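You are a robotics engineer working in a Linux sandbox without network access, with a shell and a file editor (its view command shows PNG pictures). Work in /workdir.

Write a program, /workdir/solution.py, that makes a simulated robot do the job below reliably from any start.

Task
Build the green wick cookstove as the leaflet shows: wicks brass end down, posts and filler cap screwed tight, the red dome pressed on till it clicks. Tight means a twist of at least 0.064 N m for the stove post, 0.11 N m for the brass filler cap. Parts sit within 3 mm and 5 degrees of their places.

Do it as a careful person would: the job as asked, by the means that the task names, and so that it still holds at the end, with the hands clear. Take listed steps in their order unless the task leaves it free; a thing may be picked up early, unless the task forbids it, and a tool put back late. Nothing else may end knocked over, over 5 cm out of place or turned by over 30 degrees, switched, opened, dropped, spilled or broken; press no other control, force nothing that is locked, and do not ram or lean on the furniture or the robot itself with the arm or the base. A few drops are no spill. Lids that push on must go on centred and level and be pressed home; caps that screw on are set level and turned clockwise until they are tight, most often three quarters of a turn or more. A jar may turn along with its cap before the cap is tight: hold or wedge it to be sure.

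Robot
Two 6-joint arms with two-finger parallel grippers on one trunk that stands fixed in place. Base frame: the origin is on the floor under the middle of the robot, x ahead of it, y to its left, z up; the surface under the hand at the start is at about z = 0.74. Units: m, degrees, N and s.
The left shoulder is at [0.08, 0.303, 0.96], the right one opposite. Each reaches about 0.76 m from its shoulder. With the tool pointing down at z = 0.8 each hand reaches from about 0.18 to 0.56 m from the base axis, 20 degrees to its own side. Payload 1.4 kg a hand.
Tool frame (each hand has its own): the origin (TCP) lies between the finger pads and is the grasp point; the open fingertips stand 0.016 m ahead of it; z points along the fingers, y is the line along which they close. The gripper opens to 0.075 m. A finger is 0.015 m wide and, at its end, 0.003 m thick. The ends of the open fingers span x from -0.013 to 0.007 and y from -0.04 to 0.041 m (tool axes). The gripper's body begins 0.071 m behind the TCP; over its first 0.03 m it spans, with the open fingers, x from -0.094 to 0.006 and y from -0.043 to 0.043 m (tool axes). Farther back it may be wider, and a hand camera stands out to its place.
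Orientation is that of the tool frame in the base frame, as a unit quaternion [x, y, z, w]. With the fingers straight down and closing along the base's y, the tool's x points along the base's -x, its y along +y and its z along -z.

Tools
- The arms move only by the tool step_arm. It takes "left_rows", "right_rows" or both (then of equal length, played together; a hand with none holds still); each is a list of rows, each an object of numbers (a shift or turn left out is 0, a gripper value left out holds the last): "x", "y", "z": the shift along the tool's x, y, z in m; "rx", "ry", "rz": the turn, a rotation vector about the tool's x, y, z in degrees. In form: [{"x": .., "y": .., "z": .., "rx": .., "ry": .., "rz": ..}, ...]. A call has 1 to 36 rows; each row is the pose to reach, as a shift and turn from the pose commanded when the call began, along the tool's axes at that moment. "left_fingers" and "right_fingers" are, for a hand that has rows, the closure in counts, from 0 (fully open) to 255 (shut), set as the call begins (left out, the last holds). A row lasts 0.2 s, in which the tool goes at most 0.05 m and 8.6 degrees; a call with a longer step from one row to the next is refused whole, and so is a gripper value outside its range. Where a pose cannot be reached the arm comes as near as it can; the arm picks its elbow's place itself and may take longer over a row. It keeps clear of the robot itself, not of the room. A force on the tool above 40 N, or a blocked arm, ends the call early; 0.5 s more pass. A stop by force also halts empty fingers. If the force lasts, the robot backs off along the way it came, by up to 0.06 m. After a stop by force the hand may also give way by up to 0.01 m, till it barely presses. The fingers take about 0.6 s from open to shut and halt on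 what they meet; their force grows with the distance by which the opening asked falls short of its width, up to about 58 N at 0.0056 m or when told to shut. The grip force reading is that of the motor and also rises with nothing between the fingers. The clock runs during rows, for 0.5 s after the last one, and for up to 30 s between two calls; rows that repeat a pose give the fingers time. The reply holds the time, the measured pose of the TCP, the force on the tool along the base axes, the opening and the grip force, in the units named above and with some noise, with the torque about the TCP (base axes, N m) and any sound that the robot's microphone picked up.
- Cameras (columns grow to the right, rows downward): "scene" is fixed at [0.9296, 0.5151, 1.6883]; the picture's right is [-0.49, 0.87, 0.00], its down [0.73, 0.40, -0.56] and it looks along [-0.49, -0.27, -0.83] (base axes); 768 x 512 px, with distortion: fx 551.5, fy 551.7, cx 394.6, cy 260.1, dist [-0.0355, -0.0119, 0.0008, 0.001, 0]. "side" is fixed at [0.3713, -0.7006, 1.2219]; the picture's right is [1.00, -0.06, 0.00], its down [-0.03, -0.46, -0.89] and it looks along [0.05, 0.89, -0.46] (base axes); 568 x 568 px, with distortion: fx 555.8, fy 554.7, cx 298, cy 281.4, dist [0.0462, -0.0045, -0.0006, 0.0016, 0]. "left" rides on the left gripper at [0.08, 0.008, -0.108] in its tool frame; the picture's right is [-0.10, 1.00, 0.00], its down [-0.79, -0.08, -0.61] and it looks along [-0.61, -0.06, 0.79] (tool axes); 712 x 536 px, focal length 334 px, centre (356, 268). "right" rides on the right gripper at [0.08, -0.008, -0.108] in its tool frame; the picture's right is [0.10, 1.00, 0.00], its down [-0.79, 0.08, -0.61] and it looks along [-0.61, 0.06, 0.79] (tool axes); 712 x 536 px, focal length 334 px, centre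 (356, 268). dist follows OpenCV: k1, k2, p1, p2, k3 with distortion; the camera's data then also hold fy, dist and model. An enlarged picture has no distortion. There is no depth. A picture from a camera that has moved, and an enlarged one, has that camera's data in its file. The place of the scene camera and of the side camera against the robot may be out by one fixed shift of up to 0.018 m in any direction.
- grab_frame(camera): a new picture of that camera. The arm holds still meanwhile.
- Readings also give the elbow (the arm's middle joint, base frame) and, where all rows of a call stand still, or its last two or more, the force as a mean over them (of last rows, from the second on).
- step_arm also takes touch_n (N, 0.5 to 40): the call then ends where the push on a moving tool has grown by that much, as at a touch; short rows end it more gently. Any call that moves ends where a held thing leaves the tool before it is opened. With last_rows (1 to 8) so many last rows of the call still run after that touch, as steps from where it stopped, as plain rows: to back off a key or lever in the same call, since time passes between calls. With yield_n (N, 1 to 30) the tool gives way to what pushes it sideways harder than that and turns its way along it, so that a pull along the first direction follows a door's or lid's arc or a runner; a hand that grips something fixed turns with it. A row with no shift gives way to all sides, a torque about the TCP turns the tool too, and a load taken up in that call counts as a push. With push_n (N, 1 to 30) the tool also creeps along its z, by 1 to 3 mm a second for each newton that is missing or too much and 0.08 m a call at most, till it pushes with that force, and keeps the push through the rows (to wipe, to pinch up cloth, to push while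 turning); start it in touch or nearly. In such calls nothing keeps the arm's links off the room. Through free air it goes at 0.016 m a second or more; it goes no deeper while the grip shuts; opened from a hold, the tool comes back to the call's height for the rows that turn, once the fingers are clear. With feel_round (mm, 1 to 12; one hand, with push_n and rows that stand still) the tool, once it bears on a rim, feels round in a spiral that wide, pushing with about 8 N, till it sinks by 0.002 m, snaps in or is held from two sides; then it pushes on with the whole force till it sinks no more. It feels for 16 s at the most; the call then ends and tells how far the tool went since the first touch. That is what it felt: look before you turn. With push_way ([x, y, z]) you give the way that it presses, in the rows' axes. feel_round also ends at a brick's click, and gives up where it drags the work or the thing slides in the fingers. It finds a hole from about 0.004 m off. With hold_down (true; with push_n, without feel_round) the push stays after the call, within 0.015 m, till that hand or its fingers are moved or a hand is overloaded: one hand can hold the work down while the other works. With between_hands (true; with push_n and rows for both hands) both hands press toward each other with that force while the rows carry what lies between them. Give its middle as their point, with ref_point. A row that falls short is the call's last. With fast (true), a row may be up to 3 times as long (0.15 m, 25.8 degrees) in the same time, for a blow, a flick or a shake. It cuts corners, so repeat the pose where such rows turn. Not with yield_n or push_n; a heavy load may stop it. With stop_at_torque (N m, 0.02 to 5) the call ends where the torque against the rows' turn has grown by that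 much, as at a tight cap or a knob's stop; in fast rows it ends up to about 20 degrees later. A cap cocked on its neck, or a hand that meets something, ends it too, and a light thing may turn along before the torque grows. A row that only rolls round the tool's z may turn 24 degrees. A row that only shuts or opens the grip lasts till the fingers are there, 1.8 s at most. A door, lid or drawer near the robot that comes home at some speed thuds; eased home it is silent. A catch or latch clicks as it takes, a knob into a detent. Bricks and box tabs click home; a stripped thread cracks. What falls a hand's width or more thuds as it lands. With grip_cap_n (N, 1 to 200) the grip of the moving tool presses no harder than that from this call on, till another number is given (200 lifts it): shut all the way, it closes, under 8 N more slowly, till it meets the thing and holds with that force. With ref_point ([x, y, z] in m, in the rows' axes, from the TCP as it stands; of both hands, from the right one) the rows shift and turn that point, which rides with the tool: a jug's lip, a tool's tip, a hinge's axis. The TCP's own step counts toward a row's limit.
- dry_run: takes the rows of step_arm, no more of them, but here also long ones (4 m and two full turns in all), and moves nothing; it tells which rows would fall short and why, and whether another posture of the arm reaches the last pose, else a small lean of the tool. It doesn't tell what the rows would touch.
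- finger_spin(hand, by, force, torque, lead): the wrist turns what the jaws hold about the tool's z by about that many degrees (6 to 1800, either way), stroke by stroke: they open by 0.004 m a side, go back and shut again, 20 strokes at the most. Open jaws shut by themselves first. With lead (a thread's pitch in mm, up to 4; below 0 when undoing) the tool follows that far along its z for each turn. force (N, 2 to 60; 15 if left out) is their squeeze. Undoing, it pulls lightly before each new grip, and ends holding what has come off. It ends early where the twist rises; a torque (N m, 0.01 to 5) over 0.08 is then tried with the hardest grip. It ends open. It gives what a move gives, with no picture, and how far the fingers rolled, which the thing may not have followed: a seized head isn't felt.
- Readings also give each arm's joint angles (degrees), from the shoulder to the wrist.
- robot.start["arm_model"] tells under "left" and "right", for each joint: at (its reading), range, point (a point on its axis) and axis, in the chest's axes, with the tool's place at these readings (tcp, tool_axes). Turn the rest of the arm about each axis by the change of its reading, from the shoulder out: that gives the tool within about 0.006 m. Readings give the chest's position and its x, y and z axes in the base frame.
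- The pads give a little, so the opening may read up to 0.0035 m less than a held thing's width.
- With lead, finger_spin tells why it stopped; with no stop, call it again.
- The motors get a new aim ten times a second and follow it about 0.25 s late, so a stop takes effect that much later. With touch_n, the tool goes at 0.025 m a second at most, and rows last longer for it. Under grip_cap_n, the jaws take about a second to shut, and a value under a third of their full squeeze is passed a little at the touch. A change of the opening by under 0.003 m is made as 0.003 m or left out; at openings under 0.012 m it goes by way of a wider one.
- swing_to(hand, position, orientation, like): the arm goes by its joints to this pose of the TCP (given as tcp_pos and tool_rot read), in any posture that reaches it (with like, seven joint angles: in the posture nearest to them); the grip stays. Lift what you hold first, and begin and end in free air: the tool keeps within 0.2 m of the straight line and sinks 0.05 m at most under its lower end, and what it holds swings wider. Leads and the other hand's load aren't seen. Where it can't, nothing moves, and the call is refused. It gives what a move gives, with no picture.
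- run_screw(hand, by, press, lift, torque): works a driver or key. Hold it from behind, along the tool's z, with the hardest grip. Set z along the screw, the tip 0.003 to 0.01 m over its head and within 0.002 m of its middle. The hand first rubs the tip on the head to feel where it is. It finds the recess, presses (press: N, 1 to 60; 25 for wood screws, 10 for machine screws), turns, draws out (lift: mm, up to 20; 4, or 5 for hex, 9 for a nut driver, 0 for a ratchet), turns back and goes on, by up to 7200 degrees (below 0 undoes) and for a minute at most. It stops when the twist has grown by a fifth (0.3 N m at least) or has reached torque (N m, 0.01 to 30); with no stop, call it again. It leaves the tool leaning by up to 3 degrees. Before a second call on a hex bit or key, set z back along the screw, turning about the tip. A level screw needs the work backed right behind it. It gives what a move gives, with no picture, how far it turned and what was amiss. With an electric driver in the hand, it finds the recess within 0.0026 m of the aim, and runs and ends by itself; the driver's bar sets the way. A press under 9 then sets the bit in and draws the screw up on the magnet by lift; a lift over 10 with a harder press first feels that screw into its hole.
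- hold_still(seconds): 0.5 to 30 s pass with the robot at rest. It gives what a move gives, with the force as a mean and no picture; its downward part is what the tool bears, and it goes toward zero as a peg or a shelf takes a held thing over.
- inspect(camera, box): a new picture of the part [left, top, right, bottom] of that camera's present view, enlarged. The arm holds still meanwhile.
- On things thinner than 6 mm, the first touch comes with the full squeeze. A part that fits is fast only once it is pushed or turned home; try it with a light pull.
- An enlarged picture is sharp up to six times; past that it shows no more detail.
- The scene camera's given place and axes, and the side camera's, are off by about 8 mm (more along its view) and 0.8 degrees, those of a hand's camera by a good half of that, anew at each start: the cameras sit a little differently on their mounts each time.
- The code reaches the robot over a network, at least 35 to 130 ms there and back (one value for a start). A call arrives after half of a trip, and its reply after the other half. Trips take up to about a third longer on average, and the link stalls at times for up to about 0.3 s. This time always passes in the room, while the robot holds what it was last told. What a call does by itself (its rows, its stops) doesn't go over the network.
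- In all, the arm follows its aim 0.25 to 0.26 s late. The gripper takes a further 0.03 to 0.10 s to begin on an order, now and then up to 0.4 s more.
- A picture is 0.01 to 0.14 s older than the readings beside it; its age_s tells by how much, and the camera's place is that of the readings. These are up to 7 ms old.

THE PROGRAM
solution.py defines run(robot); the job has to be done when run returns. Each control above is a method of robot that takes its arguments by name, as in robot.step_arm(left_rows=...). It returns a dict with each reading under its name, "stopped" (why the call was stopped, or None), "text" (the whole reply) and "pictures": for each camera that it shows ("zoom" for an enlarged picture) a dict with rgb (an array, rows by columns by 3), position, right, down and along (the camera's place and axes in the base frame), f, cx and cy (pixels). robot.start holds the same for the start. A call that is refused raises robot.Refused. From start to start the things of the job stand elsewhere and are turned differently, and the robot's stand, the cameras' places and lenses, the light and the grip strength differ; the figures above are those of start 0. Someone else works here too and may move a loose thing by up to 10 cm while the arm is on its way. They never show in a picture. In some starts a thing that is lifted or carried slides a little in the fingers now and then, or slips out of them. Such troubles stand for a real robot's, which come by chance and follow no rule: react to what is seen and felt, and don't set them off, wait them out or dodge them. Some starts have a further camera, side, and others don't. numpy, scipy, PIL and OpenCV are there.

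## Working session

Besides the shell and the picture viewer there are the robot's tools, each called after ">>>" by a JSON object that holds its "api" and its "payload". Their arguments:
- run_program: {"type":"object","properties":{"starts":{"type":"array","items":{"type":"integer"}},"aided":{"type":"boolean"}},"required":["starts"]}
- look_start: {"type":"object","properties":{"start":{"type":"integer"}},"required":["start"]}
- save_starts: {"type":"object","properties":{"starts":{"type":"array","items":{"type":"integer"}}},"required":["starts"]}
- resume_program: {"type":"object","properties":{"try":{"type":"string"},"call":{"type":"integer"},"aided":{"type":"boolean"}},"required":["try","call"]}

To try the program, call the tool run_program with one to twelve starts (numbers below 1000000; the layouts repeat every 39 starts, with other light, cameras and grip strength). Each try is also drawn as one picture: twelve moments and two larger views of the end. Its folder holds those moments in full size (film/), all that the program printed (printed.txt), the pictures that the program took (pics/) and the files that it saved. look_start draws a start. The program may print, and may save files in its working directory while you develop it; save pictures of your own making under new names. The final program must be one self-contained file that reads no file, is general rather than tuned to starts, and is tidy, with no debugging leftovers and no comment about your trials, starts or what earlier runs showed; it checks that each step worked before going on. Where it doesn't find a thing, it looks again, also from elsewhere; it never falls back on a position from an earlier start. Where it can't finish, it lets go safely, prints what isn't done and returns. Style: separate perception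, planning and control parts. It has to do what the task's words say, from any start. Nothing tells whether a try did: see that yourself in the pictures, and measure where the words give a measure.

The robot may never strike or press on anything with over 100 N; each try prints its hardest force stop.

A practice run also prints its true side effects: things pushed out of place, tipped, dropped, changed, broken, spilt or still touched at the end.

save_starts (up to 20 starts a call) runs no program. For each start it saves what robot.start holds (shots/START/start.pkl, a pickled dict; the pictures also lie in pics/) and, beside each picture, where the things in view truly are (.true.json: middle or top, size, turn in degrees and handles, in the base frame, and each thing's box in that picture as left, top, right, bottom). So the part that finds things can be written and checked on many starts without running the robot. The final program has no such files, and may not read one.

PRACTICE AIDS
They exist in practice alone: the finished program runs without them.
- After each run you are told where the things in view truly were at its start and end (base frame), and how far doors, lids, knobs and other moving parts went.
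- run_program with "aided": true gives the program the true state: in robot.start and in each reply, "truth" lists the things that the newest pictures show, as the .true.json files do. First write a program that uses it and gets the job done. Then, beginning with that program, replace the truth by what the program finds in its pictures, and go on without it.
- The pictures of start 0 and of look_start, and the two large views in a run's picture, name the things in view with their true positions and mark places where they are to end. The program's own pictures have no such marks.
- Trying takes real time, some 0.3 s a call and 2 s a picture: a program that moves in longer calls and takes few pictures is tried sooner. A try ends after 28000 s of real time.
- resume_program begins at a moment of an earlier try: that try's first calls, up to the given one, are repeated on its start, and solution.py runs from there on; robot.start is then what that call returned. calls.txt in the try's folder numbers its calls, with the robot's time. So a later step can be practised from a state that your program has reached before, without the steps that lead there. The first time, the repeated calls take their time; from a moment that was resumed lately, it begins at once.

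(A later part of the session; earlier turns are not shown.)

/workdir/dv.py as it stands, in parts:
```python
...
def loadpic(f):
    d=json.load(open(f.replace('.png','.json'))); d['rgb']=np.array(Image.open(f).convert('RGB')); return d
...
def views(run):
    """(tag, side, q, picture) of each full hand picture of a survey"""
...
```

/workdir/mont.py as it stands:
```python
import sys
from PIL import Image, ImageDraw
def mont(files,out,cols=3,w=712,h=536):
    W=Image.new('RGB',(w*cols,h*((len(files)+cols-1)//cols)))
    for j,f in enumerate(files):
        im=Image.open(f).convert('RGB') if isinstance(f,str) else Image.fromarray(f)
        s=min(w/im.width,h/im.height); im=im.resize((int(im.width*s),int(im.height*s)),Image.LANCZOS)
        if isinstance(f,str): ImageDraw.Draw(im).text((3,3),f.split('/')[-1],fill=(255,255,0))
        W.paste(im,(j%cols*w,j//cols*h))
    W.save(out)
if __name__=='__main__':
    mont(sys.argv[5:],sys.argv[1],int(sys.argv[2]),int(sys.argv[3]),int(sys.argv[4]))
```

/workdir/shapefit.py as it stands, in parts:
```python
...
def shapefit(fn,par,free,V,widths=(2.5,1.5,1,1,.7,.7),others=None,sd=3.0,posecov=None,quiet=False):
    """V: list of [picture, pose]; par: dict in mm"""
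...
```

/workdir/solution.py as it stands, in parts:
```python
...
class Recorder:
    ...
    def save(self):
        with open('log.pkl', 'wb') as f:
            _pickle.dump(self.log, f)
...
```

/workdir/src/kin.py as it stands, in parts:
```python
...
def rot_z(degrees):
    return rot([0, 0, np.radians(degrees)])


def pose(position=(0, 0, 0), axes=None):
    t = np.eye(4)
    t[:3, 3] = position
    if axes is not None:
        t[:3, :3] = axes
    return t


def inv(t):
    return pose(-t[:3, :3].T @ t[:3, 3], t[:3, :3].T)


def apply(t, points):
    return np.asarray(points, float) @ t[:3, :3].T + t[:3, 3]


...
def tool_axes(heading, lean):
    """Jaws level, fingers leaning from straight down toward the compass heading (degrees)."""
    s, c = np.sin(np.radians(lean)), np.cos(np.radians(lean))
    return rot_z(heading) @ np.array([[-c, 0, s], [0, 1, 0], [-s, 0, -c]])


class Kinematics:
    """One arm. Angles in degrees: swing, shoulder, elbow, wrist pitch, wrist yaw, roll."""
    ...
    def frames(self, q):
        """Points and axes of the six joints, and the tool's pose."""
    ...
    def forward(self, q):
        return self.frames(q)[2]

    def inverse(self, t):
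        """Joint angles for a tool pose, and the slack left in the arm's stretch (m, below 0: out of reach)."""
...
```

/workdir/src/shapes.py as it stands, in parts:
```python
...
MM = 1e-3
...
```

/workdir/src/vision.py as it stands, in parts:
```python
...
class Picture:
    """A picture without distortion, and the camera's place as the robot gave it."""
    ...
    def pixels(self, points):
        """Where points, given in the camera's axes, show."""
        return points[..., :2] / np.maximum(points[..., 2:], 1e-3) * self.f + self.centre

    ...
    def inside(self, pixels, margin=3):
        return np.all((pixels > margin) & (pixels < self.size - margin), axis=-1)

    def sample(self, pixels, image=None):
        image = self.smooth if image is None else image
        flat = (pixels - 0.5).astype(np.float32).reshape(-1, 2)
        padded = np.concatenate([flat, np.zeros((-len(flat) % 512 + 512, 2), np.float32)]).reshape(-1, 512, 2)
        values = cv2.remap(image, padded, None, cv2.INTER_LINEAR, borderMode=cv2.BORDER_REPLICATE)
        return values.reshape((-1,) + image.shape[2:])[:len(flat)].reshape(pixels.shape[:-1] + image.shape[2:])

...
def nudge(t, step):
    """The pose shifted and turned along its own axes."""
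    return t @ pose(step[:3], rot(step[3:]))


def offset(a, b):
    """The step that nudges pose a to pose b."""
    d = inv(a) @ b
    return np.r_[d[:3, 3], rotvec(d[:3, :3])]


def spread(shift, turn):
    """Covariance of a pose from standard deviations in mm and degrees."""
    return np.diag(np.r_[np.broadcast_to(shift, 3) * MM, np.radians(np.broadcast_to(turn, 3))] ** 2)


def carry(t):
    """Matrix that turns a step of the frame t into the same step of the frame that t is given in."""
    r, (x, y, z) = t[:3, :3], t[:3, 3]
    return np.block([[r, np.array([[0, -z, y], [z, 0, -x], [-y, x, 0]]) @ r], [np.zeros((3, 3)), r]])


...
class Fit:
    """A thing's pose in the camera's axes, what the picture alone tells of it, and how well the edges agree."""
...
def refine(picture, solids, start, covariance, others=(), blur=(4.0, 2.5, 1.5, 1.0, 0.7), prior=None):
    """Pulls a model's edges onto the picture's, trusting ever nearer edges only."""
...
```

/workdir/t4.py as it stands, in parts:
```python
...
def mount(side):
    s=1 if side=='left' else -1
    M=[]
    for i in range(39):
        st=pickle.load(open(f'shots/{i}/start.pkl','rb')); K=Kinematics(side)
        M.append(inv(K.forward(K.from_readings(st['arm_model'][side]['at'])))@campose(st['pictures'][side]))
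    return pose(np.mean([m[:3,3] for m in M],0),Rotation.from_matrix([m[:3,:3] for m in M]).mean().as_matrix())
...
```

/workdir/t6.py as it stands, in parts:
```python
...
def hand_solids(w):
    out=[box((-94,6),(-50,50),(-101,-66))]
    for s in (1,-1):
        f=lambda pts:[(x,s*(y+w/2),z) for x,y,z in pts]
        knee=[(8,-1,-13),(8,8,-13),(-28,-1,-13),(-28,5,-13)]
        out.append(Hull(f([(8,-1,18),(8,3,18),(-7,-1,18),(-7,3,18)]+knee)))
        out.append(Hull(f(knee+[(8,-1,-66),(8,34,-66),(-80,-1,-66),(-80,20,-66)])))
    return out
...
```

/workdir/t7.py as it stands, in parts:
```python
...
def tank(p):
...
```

View /workdir/v/a.png

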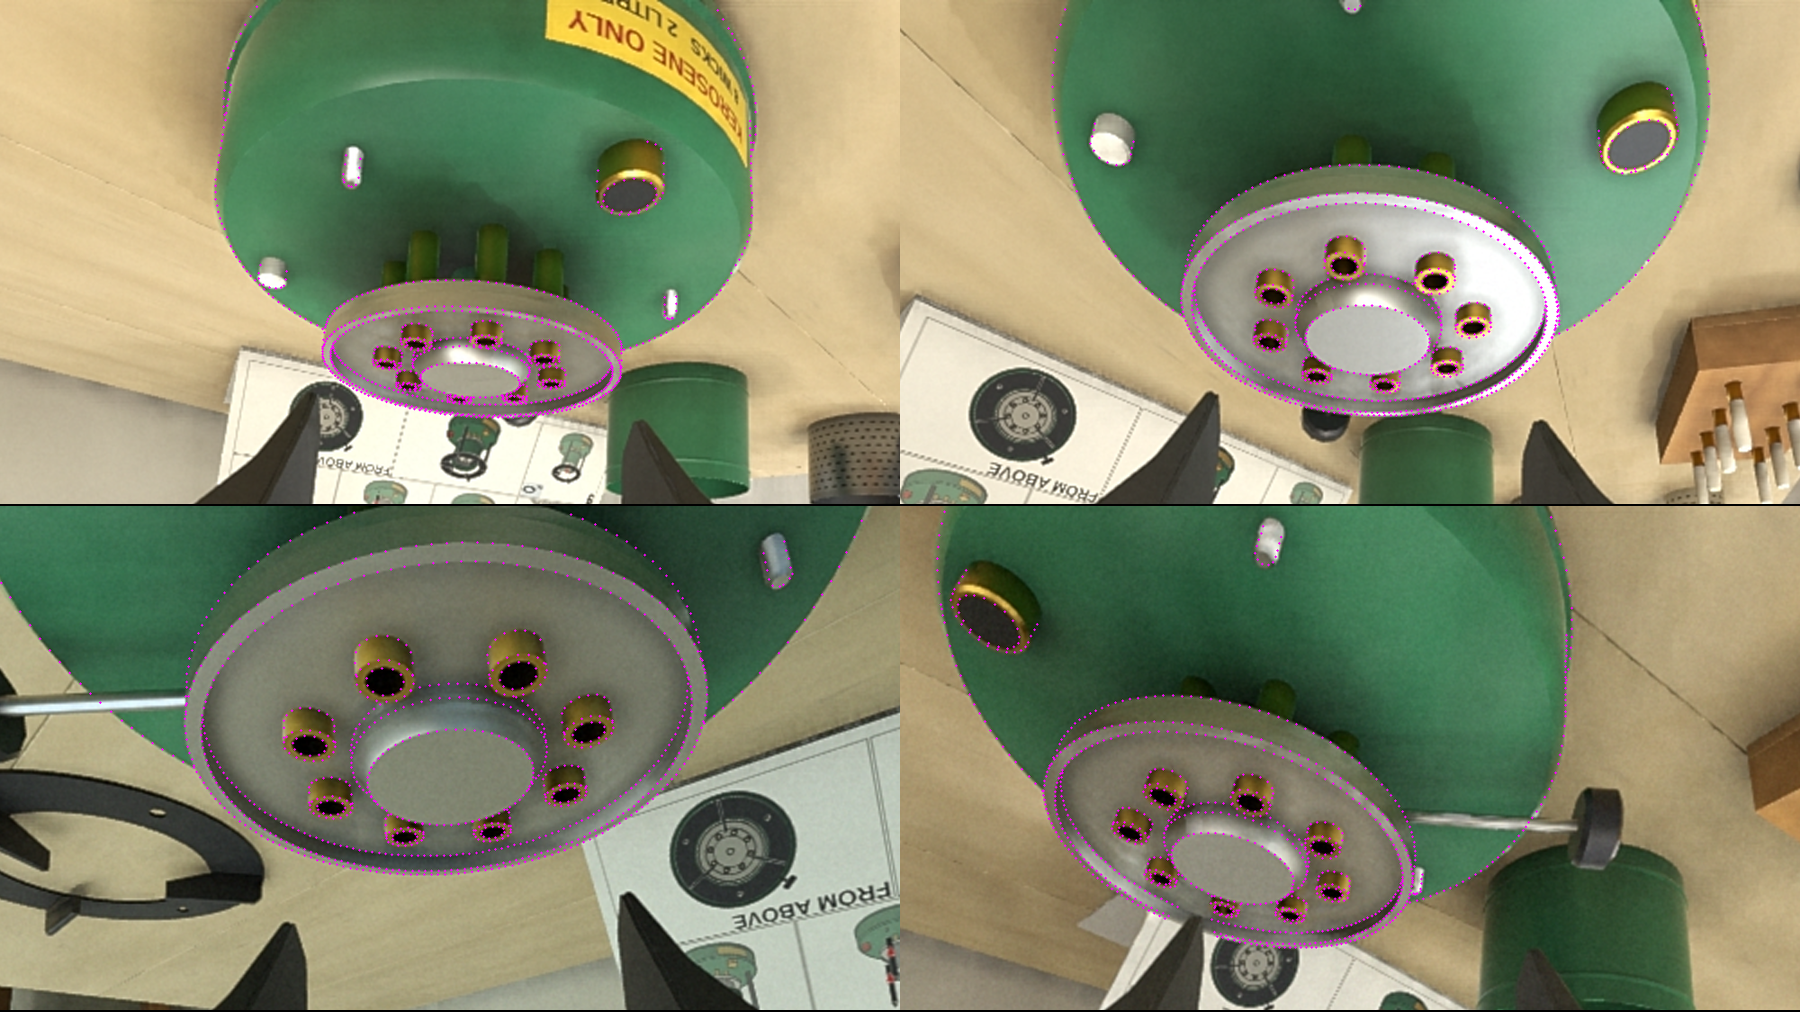

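```bash
cd /workdir; cat > t8.py <<'E'
from shapefit import *
from t6 import hand_solids
from t7 import tank
par=pickle.load(open('v/tankpar.pkl','rb'))
k=.9935
for n in par:
    if n in('lip0','lip1','lip2','sh0','sh1','sh2','t0','t1','fl','b1','b2','tt','s0','s1','s2','p1','p2','n1','n2'): par[n]=104-(104-par[n])*k
    else: par[n]*=k
print({n:round(float(v),2) for n,v in par.items()})
_,out=pickle.load(open('v/survey.pkl','rb')); H=hand_solids(75); S=tank(par)
for o in out:
    t=o['pose'].copy(); t[:3,3]=apply(t,[0,0,.104])*k-t[:3,2]*.104
    f=refine(Picture(loadpic(o['file'])),S,t,spread(15,4),[(H,inv(o['M']))],blur=(1.5,1,.7,.6,.6)); o['pose']=f.pose; o['info']=f.information
print(np.sqrt(np.diag(np.linalg.inv(out[0]['info'])))*[1e3,1e3,1e3,57,57,57])
pickle.dump((par,out),open('v/survey2.pkl','wb'))
E
python3 t8.py
cat > t9.py <<'E'
from dv import *
from scipy.optimize import least_squares
par,out=pickle.load(open('v/survey2.pkl','rb'))
def torques(K,q):
    P,A,T=K.frames(q)
    ms=[(1.5,(P[1]+P[2])/2,1),(1.0,(P[2]+P[3])/2,2),(.45,(P[3]+P[4])/2,3),(.4,P[4],4),(.75,apply(T,[-.042,0,-.09]),5)]
    return np.array([sum(A[j]@np.cross(c-P[j],[0,0,-9.81*m]) for m,c,l in ms if l>=j) for j in range(6)])
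U=np.r_[[1e3]*3,[57.3]*3]
if __name__=='__main__':
 for mode in ('off','off+flex','off+flex+scale','all'):
  print(mode)
  for run in ('runs/005_start0','runs/006_start14','runs/006_start20'):
    for side in ('left','right'):
      O=[o for o in out if o['run']==run and o['side']==side]; K=Kinematics(side); tk=O[0]['tk']; M=O[0]['M']
      tau=[torques(K,o['q']) for o in O]
      def errs(x):
        W=nudge(pose([tk[0],tk[1],.74],rot_z(tk[2])),x[12:18]/U); E=[]
        for o,t in zip(O,tau):
            q=o['q']+x[:6]+x[18:24]*t+x[25:31]*np.tanh(t/.02)
            C=K.forward(q)@nudge(M,x[6:12]/U); m=o['pose'].copy(); m[:3,3]*=1+x[24]/100
            E.append(offset(W,C@m)*U)
        return np.array(E)
      sd=np.r_[[3]*6,[4]*3,[.5]*3,[.5,.5,.3,.01,.01,.4],[1 if 'flex' in mode or mode=='all' else 1e-4]*6,1 if mode in('off+flex+scale','all') else 1e-4,[.5 if mode=='all' else 1e-4]*6]
      s=least_squares(lambda x:np.r_[(errs(x*sd)/[.3,.3,.3,.1,.1,.1]).ravel(),x],np.zeros(31)); x=s.x*sd
      print(run[-7:],side,'rms',errs(x).std(0).round(2),'off',x[:6].round(2),'mount',(M[:3,:3]@x[6:9]).round(1),x[9:12].round(2),'flex',x[18:24].round(2),x[24].round(2),x[25:].round(2) if mode=='all' else '')
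E
python3 t9.py
```

```text
{'foot': 112.07, 'lip0': 6.79, 'lip1': 9.42, 'lip2': 7.63, 'body': 112.2, 'sh0': 47.59, 'r1': 108.56, 'sh1': 54.68, 'r2': 99.35, 'sh2': 56.31, 't0': 91.42, 'rim': 64.0, 't1': 100.88, 'rin': 60.69, 'fl': 94.99, 'boss': 25.78, 'b1': 98.73, 'btop': 21.82, 'b2': 104.0, 'ring': 36.76, 'tube': 5.96, 'tt': 100.87, 'hole': 3.9, 'stud': 2.43, 's1': 66.25, 'stop': 1.69, 's2': 66.95, 'sr': 87.88, 'peg': 5.83, 'p1': 64.26, 'ptop': 4.97, 'p2': 64.31, 'px': 80.1, 'py': 46.15, 'neck': 10.19, 'n1': 66.25, 'ntop': 9.24, 'n2': 67.18, 'nr': 92.49, 'nin': 8.19, 's0': 55.32, 'pr': 92.47, 'lip': 114.1}
[0.3205 0.171  0.2646 0.1029 0.1255 0.1291]
off
_start0 left rms [0.46 0.3  0.39 0.07 0.06 0.14] off [ 0.14  0.17 -0.08 -0.99 -1.42 -3.65] mount [-6.2 -0.9  2.2] [ 0.   -0.08  0.09] flex [ 0.  0. -0.  0.  0.  0.] -0.0 
_start0 right rms [0.65 0.43 0.5  0.15 0.08 0.21] off [-0.61  0.49 -0.19  0.86  0.76  1.17] mount [-3.1 -2.2 -0.5] [ 0.45 -0.09 -0.01] flex [ 0. -0.  0.  0.  0.  0.] 0.0 
start14 left rms [0.73 0.55 0.46 0.09 0.08 0.14] off [-0.3   0.25 -0.18  1.51  1.11 -1.31] mount [-5.  -0.2  4.4] [-0.04 -0.09 -0.03] flex [-0. -0.  0.  0. -0.  0.] 0.0 
start14 right rms [0.68 0.67 0.66 0.13 0.06 0.3 ] off [ 0.41  0.3  -0.14 -1.67 -0.74  0.33] mount [ 2.1  5.6 -1.3] [ 0.09 -0.28 -0.47] flex [-0. -0.  0.  0.  0.  0.] -0.0 
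start20 left rms [0.5  0.76 0.93 0.15 0.13 0.13] off [ 0.   -0.02  0.03 -2.48 -1.31  0.02] mount [1.5 3.3 1.7] [0.25 0.61 0.33] flex [ 0.  0. -0. -0.  0. -0.] 0.0 
start20 right rms [0.65 0.65 1.24 0.08 0.19 0.23] off [ 0.5   0.85 -0.54  3.74 -3.76  0.72] mount [-1.   1.1 10.6] [-0.07 -0.49 -0.45] flex [ 0. -0.  0.  0. -0. -0.] 0.0 
off+flex
_start0 left rms [0.47 0.27 0.32 0.1  0.07 0.12] off [ 0.17 -0.67 -0.21 -0.89 -1.46 -3.68] mount [-6.  -1.1  3.3] [-0.1  -0.06  0.12] flex [-0.    0.05  0.06  0.26  0.67 -0.  ] 0.0 
_start0 right rms [0.65 0.45 0.4  0.13 0.07 0.16] off [-0.63  0.65 -1.26  1.    0.79  1.21] mount [-3.8 -2.1  1. ] [ 0.18 -0.12 -0.04] flex [ 0.   -0.01  0.16  0.28  1.09  0.  ] -0.0 
start14 left rms [0.73 0.36 0.43 0.12 0.1  0.12] off [-0.32  0.82 -1.2   1.67  1.13 -1.33] mount [-5.   0.1  5.9] [-0.21 -0.11 -0.05] flex [ 0.   -0.02  0.03  0.48  0.44 -0.  ] 0.0 
start14 right rms [0.67 0.67 0.67 0.12 0.06 0.16] off [ 0.47  0.09 -3.33 -1.03 -0.78  0.36] mount [1.2 4.8 2.5] [-0.51 -0.32 -0.47] flex [ 0.   -0.02  0.57 -0.01  2.78  0.  ] -0.0 
start20 left rms [0.53 0.81 0.79 0.11 0.21 0.13] off [ 0.08 -1.83  1.92 -2.74 -1.42 -0.06] mount [2.1 2.8 2.2] [0.27 0.63 0.37] flex [-0.    0.08 -0.14  0.18  0.44  0.  ] 0.0 
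start20 right rms [0.61 0.7  0.69 0.21 0.19 0.2 ] off [ 0.45  2.93 -3.63  4.25 -3.77  0.8 ] mount [-1.9  1.1 12.6] [-0.31 -0.49 -0.45] flex [-0.   -0.11  0.24  0.42  0.48  0.  ] 0.0 
off+flex+scale
_start0 left rms [0.47 0.27 0.32 0.1  0.07 0.12] off [ 0.17 -0.67 -0.25 -0.88 -1.46 -3.68] mount [-6.  -1.1  3.1] [-0.1  -0.06  0.12] flex [-0.    0.05  0.07  0.26  0.67 -0.  ] 0.06 
_start0 right rms [0.65 0.45 0.4  0.13 0.07 0.16] off [-0.63  0.65 -1.3   1.    0.79  1.21] mount [-3.8 -2.1  1.5] [ 0.18 -0.12 -0.04] flex [ 0.   -0.01  0.16  0.29  1.1   0.  ] -0.14 
start14 left rms [0.72 0.33 0.4  0.12 0.1  0.12] off [-0.33  0.8  -1.07  1.65  1.13 -1.34] mount [-5.   0.3  4. ] [-0.2  -0.1  -0.06] flex [ 0.   -0.02  0.01  0.49  0.44 -0.  ] 0.59 
start14 right rms [0.68 0.67 0.52 0.12 0.08 0.16] off [ 0.38  0.19 -4.83 -1.26 -0.78  0.35] mount [-0.   5.1  6.3] [-0.53 -0.33 -0.49] flex [ 0.   -0.01  0.79  0.16  2.65  0.  ] -1.29 
start20 left rms [0.53 0.81 0.79 0.11 0.21 0.13] off [ 0.08 -1.83  1.92 -2.74 -1.42 -0.06] mount [2.1 2.8 2.2] [0.27 0.63 0.37] flex [ 0.    0.08 -0.13  0.18  0.44 -0.  ] -0.01 
start20 right rms [0.65 0.64 0.55 0.2  0.17 0.2 ] off [ 0.52  3.03 -3.81  4.35 -3.81  0.81] mount [-0.8  0.9  7.3] [-0.3  -0.46 -0.42] flex [ 0.   -0.11  0.26  0.3   0.4  -0.  ] 1.6 
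all
_start0 left rms [0.46 0.28 0.3  0.09 0.06 0.11] off [ 0.17 -0.71 -0.18 -0.89 -1.45 -3.73] mount [-6.  -1.   3.3] [-0.17 -0.07  0.1 ] flex [-0.    0.06  0.05  0.35  0.6  -0.  ] 0.09 [ 0.   -0.02 -0.    0.04  0.07 -0.04]
_start0 right rms [0.65 0.45 0.4  0.13 0.07 0.16] off [-0.63  0.64 -1.27  0.97  0.79  1.21] mount [-3.9 -2.1  1.5] [ 0.18 -0.12 -0.04] flex [ 0.   -0.01  0.16  0.29  1.06  0.  ] -0.15 [ 0.    0.02 -0.04  0.03  0.01  0.02]
start14 left rms [0.72 0.33 0.4  0.12 0.09 0.12] off [-0.33  0.77 -0.96  1.6   1.13 -1.35] mount [-5.1  0.3  4.1] [-0.23 -0.11 -0.07] flex [ 0.   -0.02 -0.    0.52  0.4  -0.  ] 0.58 [-0.    0.02 -0.03  0.04  0.03 -0.03]
start14 right rms [0.66 0.63 0.53 0.12 0.08 0.17] off [ 0.39  0.19 -4.78 -1.27 -0.78  0.34] mount [-0.3  5.2  6.3] [-0.55 -0.34 -0.49] flex [ 0.   -0.01  0.82  0.15  2.21  0.  ] -1.32 [ 0.    0.01 -0.13 -0.04  0.07  0.04]
start20 left rms [0.54 0.8  0.78 0.1  0.21 0.13] off [ 0.09 -1.82  1.98 -2.68 -1.42 -0.09] mount [2.  2.9 2.5] [0.23 0.61 0.36] flex [-0.    0.09 -0.15  0.24  0.36 -0.  ] -0.03 [-0.   -0.05  0.06 -0.07  0.05 -0.01]
start20 right rms [0.65 0.64 0.55 0.2  0.17 0.2 ] off [ 0.52  2.94 -3.7   4.23 -3.81  0.81] mount [-0.9  0.9  7.4] [-0.31 -0.47 -0.42] flex [-0.   -0.11  0.26  0.31  0.38 -0.  ] 1.59 [-0.    0.08 -0.1   0.12  0.01 -0.01]
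```

```bash
cd /workdir
cat > src/survey.py <<'E'
from vision import *

PLAY = np.radians([0.08, 0.04, 0.04, 0.08, 0.08, 0.12])


class Rig:
    """What is known of one arm: how far its joints read wrong, and where its camera sits on the tool."""

    def __init__(self, kin, mount):
        self.kin, self.given_mount, self.mount, self.zeros = kin, mount, mount, np.zeros(6)
        self.mount_sightings = []

    def tool(self, q):
        return self.kin.forward(q + np.degrees(self.zeros))

    def camera(self, q):
        return self.tool(q) @ self.mount

    def rates(self, q, place):
        """How a thing's pose in the camera changes with the joints' zeros and with the mount."""
        points, axes, tool = self.kin.frames(q + np.degrees(self.zeros))
        twists = np.c_[np.cross(points, axes), axes].T
        return -np.c_[carry(inv(place)) @ twists, carry(inv(place) @ tool @ self.mount)]


class Stand:
    """A thing's pose for as long as it stands still."""

    def __init__(self, guess, covariance):
        self.guess, self.belief = guess, np.linalg.inv(covariance)
        self.pose, self.covariance = guess, covariance


class Survey:
    """Adjusts the arms' errors and the things' poses to all that the hand cameras have seen."""
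    RIG_BELIEF = np.diag(np.r_[np.radians([0.6, 0.6, 0.6, 2.5, 2.5, 2.5]), [4.5 * MM] * 3, np.radians([0.4] * 3)] ** -2.0)

    def __init__(self, rigs):
        self.rigs, self.sightings = list(rigs), []
        self.slot = {rig: slice(12 * i, 12 * i + 12) for i, rig in enumerate(self.rigs)}
        self.covariance = np.kron(np.eye(len(self.rigs)), np.linalg.inv(self.RIG_BELIEF))

    def add(self, rig, q, stand, fit):
        self.sightings.append((rig, q, stand, fit))
        self.adjust()

    def expect(self, rig, q, stand):
        """The pose in which the camera should see a thing, and its covariance."""
        rates = rig.rates(q, stand.pose)
        full = np.zeros((6, len(self.covariance)))
        full[:, self.slot[rig]] = rates
        if stand in self.slot:
            full[:, self.slot[stand]] = np.eye(6)
        covariance = full @ self.covariance @ full.T + self.wobble(rates) + (0 if stand in self.slot else stand.covariance)
        return inv(rig.camera(q)) @ stand.pose, covariance

    @staticmethod
    def wobble(rates):
        return (rates[:, :6] * PLAY ** 2) @ rates[:, :6].T + spread(0.3, 0.05)

    def adjust(self, rounds=2):
        stands = list(dict.fromkeys(s[2] for s in self.sightings))
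        first = 12 * len(self.rigs)
        self.slot = {**{r: self.slot[r] for r in self.rigs}, **{s: slice(first + 6 * i, first + 6 * i + 6) for i, s in enumerate(stands)}}
        size = first + 6 * len(stands)
        for turn in range(rounds + 2 * (len(self.sightings) < 8)):
            normal, pull = np.zeros((size, size)), np.zeros(size)

            def weigh(slots, rates, miss, information):
                index = np.r_[tuple(slots)]
                normal[np.ix_(index, index)] += rates.T @ information @ rates
                pull[index] -= rates.T @ information @ miss

            for rig in self.rigs:
                weigh([self.slot[rig]], np.eye(12), np.r_[rig.zeros, offset(rig.given_mount, rig.mount)], self.RIG_BELIEF)
                for fit in rig.mount_sightings:
                    information = fit.information @ np.linalg.inv(np.eye(6) + spread(0.4, 0.5) @ fit.information)
                    weigh([self.slot[rig]], np.c_[np.zeros((6, 6)), -carry(rig.mount)], offset(fit.pose, inv(rig.mount)), information)
            for stand in stands:
                weigh([self.slot[stand]], np.eye(6), offset(stand.guess, stand.pose), stand.belief)
            for rig, q, stand, fit in self.sightings:
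                rates = rig.rates(q, stand.pose)
                miss = offset(fit.pose, inv(rig.camera(q)) @ stand.pose)
                information = fit.information @ np.linalg.inv(np.eye(6) + self.wobble(rates) @ fit.information)
                doubt = 1 + (miss @ information @ miss) / 30 * (turn > 0 or fit is not self.sightings[-1][3])
                weigh([self.slot[rig], self.slot[stand]], np.c_[rates, np.eye(6)], miss, information / doubt)
            self.covariance = np.linalg.inv(normal)
            step = self.covariance @ pull
            for rig in self.rigs:
                rig.zeros, rig.mount = rig.zeros + step[self.slot[rig]][:6], nudge(rig.mount, step[self.slot[rig]][6:])
            for stand in stands:
                stand.pose, stand.covariance = nudge(stand.pose, step[self.slot[stand]]), self.covariance[self.slot[stand], self.slot[stand]]
E
cat > t10.py <<'E'
from shapefit import *
from survey import *
from t6 import hand_solids
par,out=pickle.load(open('v/survey2.pkl','rb')); U=np.r_[[1e3]*3,[57.3]*3]
O=[o for o in out if o['run']=='runs/005_start0']
rigs={s:Rig(Kinematics(s),[o for o in O if o['side']==s][0]['M']) for s in('left','right')}
sv=Survey(rigs.values()); st=Stand(pose([.509,.112,.74],rot_z(-79)),spread([.5,.5,.3],[.01,.01,.5]))
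for o in O:
    e,c=sv.expect(rigs[o['side']],o['q'],st)
    if O.index(o) in (0,1,2,3,5,8,22,23,24,26): print((offset(e,o['pose'])*U).round(2),(np.sqrt(np.diag(c))*U).round(2))
    sv.add(rigs[o['side']],o['q'],st,Fit(o['pose'],o['info'],1,1))
for r in rigs.values(): print(np.degrees(r.zeros),r.mount[:3,3]-r.given_mount[:3,3])
res={}
for v in views('runs/005_start0'):
    if v['tag'] and v['tag'][0] not in('tank','gripper'):
        rig=rigs[v['cam']]; p=Picture(loadpic(v['file'])); q=rig.kin.inverse(p.given@inv(rig.given_mount))[0]
        res.setdefault(v['tag'][0],[]).append((p,rig.camera(q),[(hand_solids(75),inv(rig.mount))]))
for o in O:
    rig=rigs[o['side']]; res.setdefault('tank',[]).append((Picture(loadpic(o['file'])),rig.camera(o['q']),[(hand_solids(75),inv(rig.mount))]))
pickle.dump(res,open('v/partviews.pkl','wb'))
xs=np.arange(.25,.78,.0005); ys=np.arange(-.32,.25,.0005); X,Y=np.meshgrid(xs,ys); ims=[]
for p,C,h in sum(res.values(),[]):
    P=apply(inv(C),np.stack([X,Y,0*X+.743],-1)); u=p.pixels(P); im=p.sample(u); im[~(p.inside(u)&(P[...,2]>0)&(P[...,1]/P[...,2]<-.12))]=np.nan; ims.append(im.astype(np.float16))
im=np.nan_to_num(np.nanmedian(np.array(ims,np.float32),0)).astype(np.uint8)
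for g in np.arange(.3,.8,.1): cv2.putText(im,'%.1f'%g,(int((g-.25)/.0005),15),0,.5,(255,0,0))
Image.fromarray(im[::-1]).resize((795,855)).save('v/a.png')
E
python3 t10.py 2>/dev/null
```

```text
bash:  1997 Killed                     python3 t10.py 2> /dev/null
```

View /workdir/v/a.png

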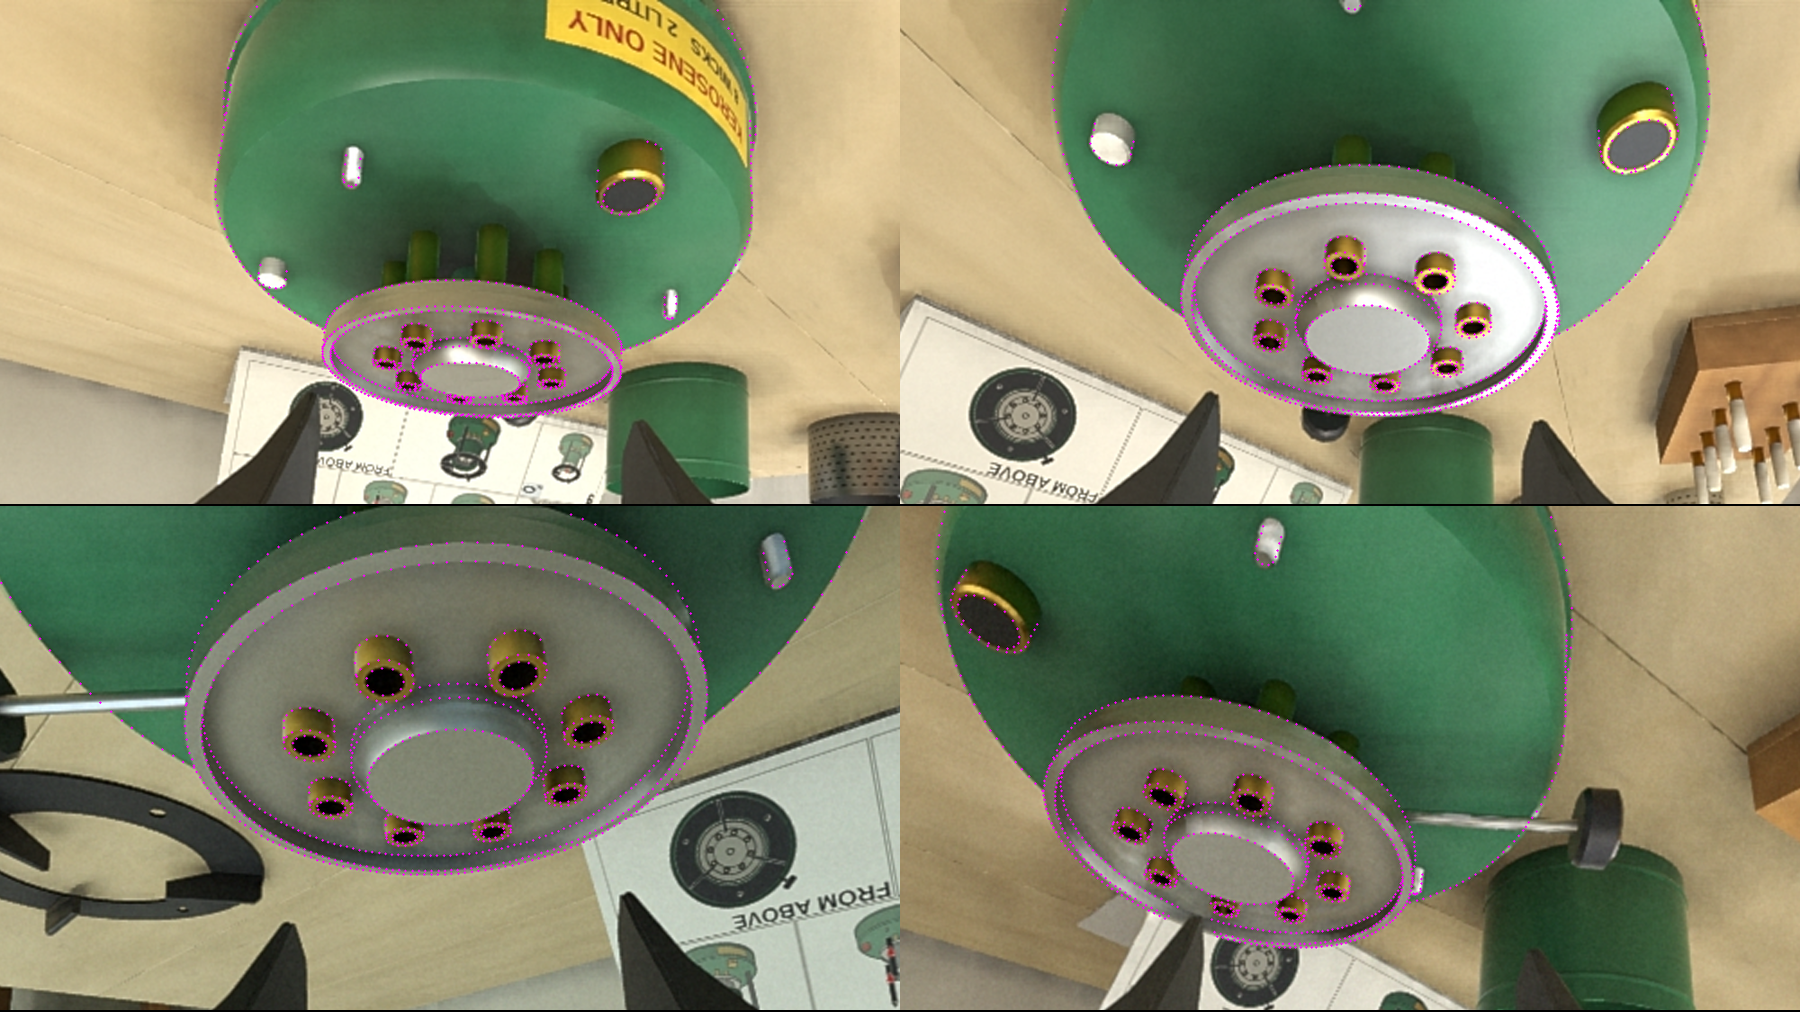

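```bash
cd /workdir; ls; free -m; wc -l src/*
```

```text
dv.py
fit1.py
mont.py
pics
prof.py
runs
shapefit.py
shots
solution.py
src
start0
t1.py
t10.py
t2.py
t3.py
t4.py
t5.py
t6.py
t7.py
t8.py
t9.py
v
               total        used        free      shared  buff/cache   available
Mem:            3984         260        3815          13          64        3724
Swap:              0           0           0
   27 src/devrec.py
   32 src/exp1.py
   59 src/exp2.py
   25 src/exp_base.py
  111 src/kin.py
  174 src/shapes.py
   92 src/survey.py
  161 src/vision.py
  681 total
```

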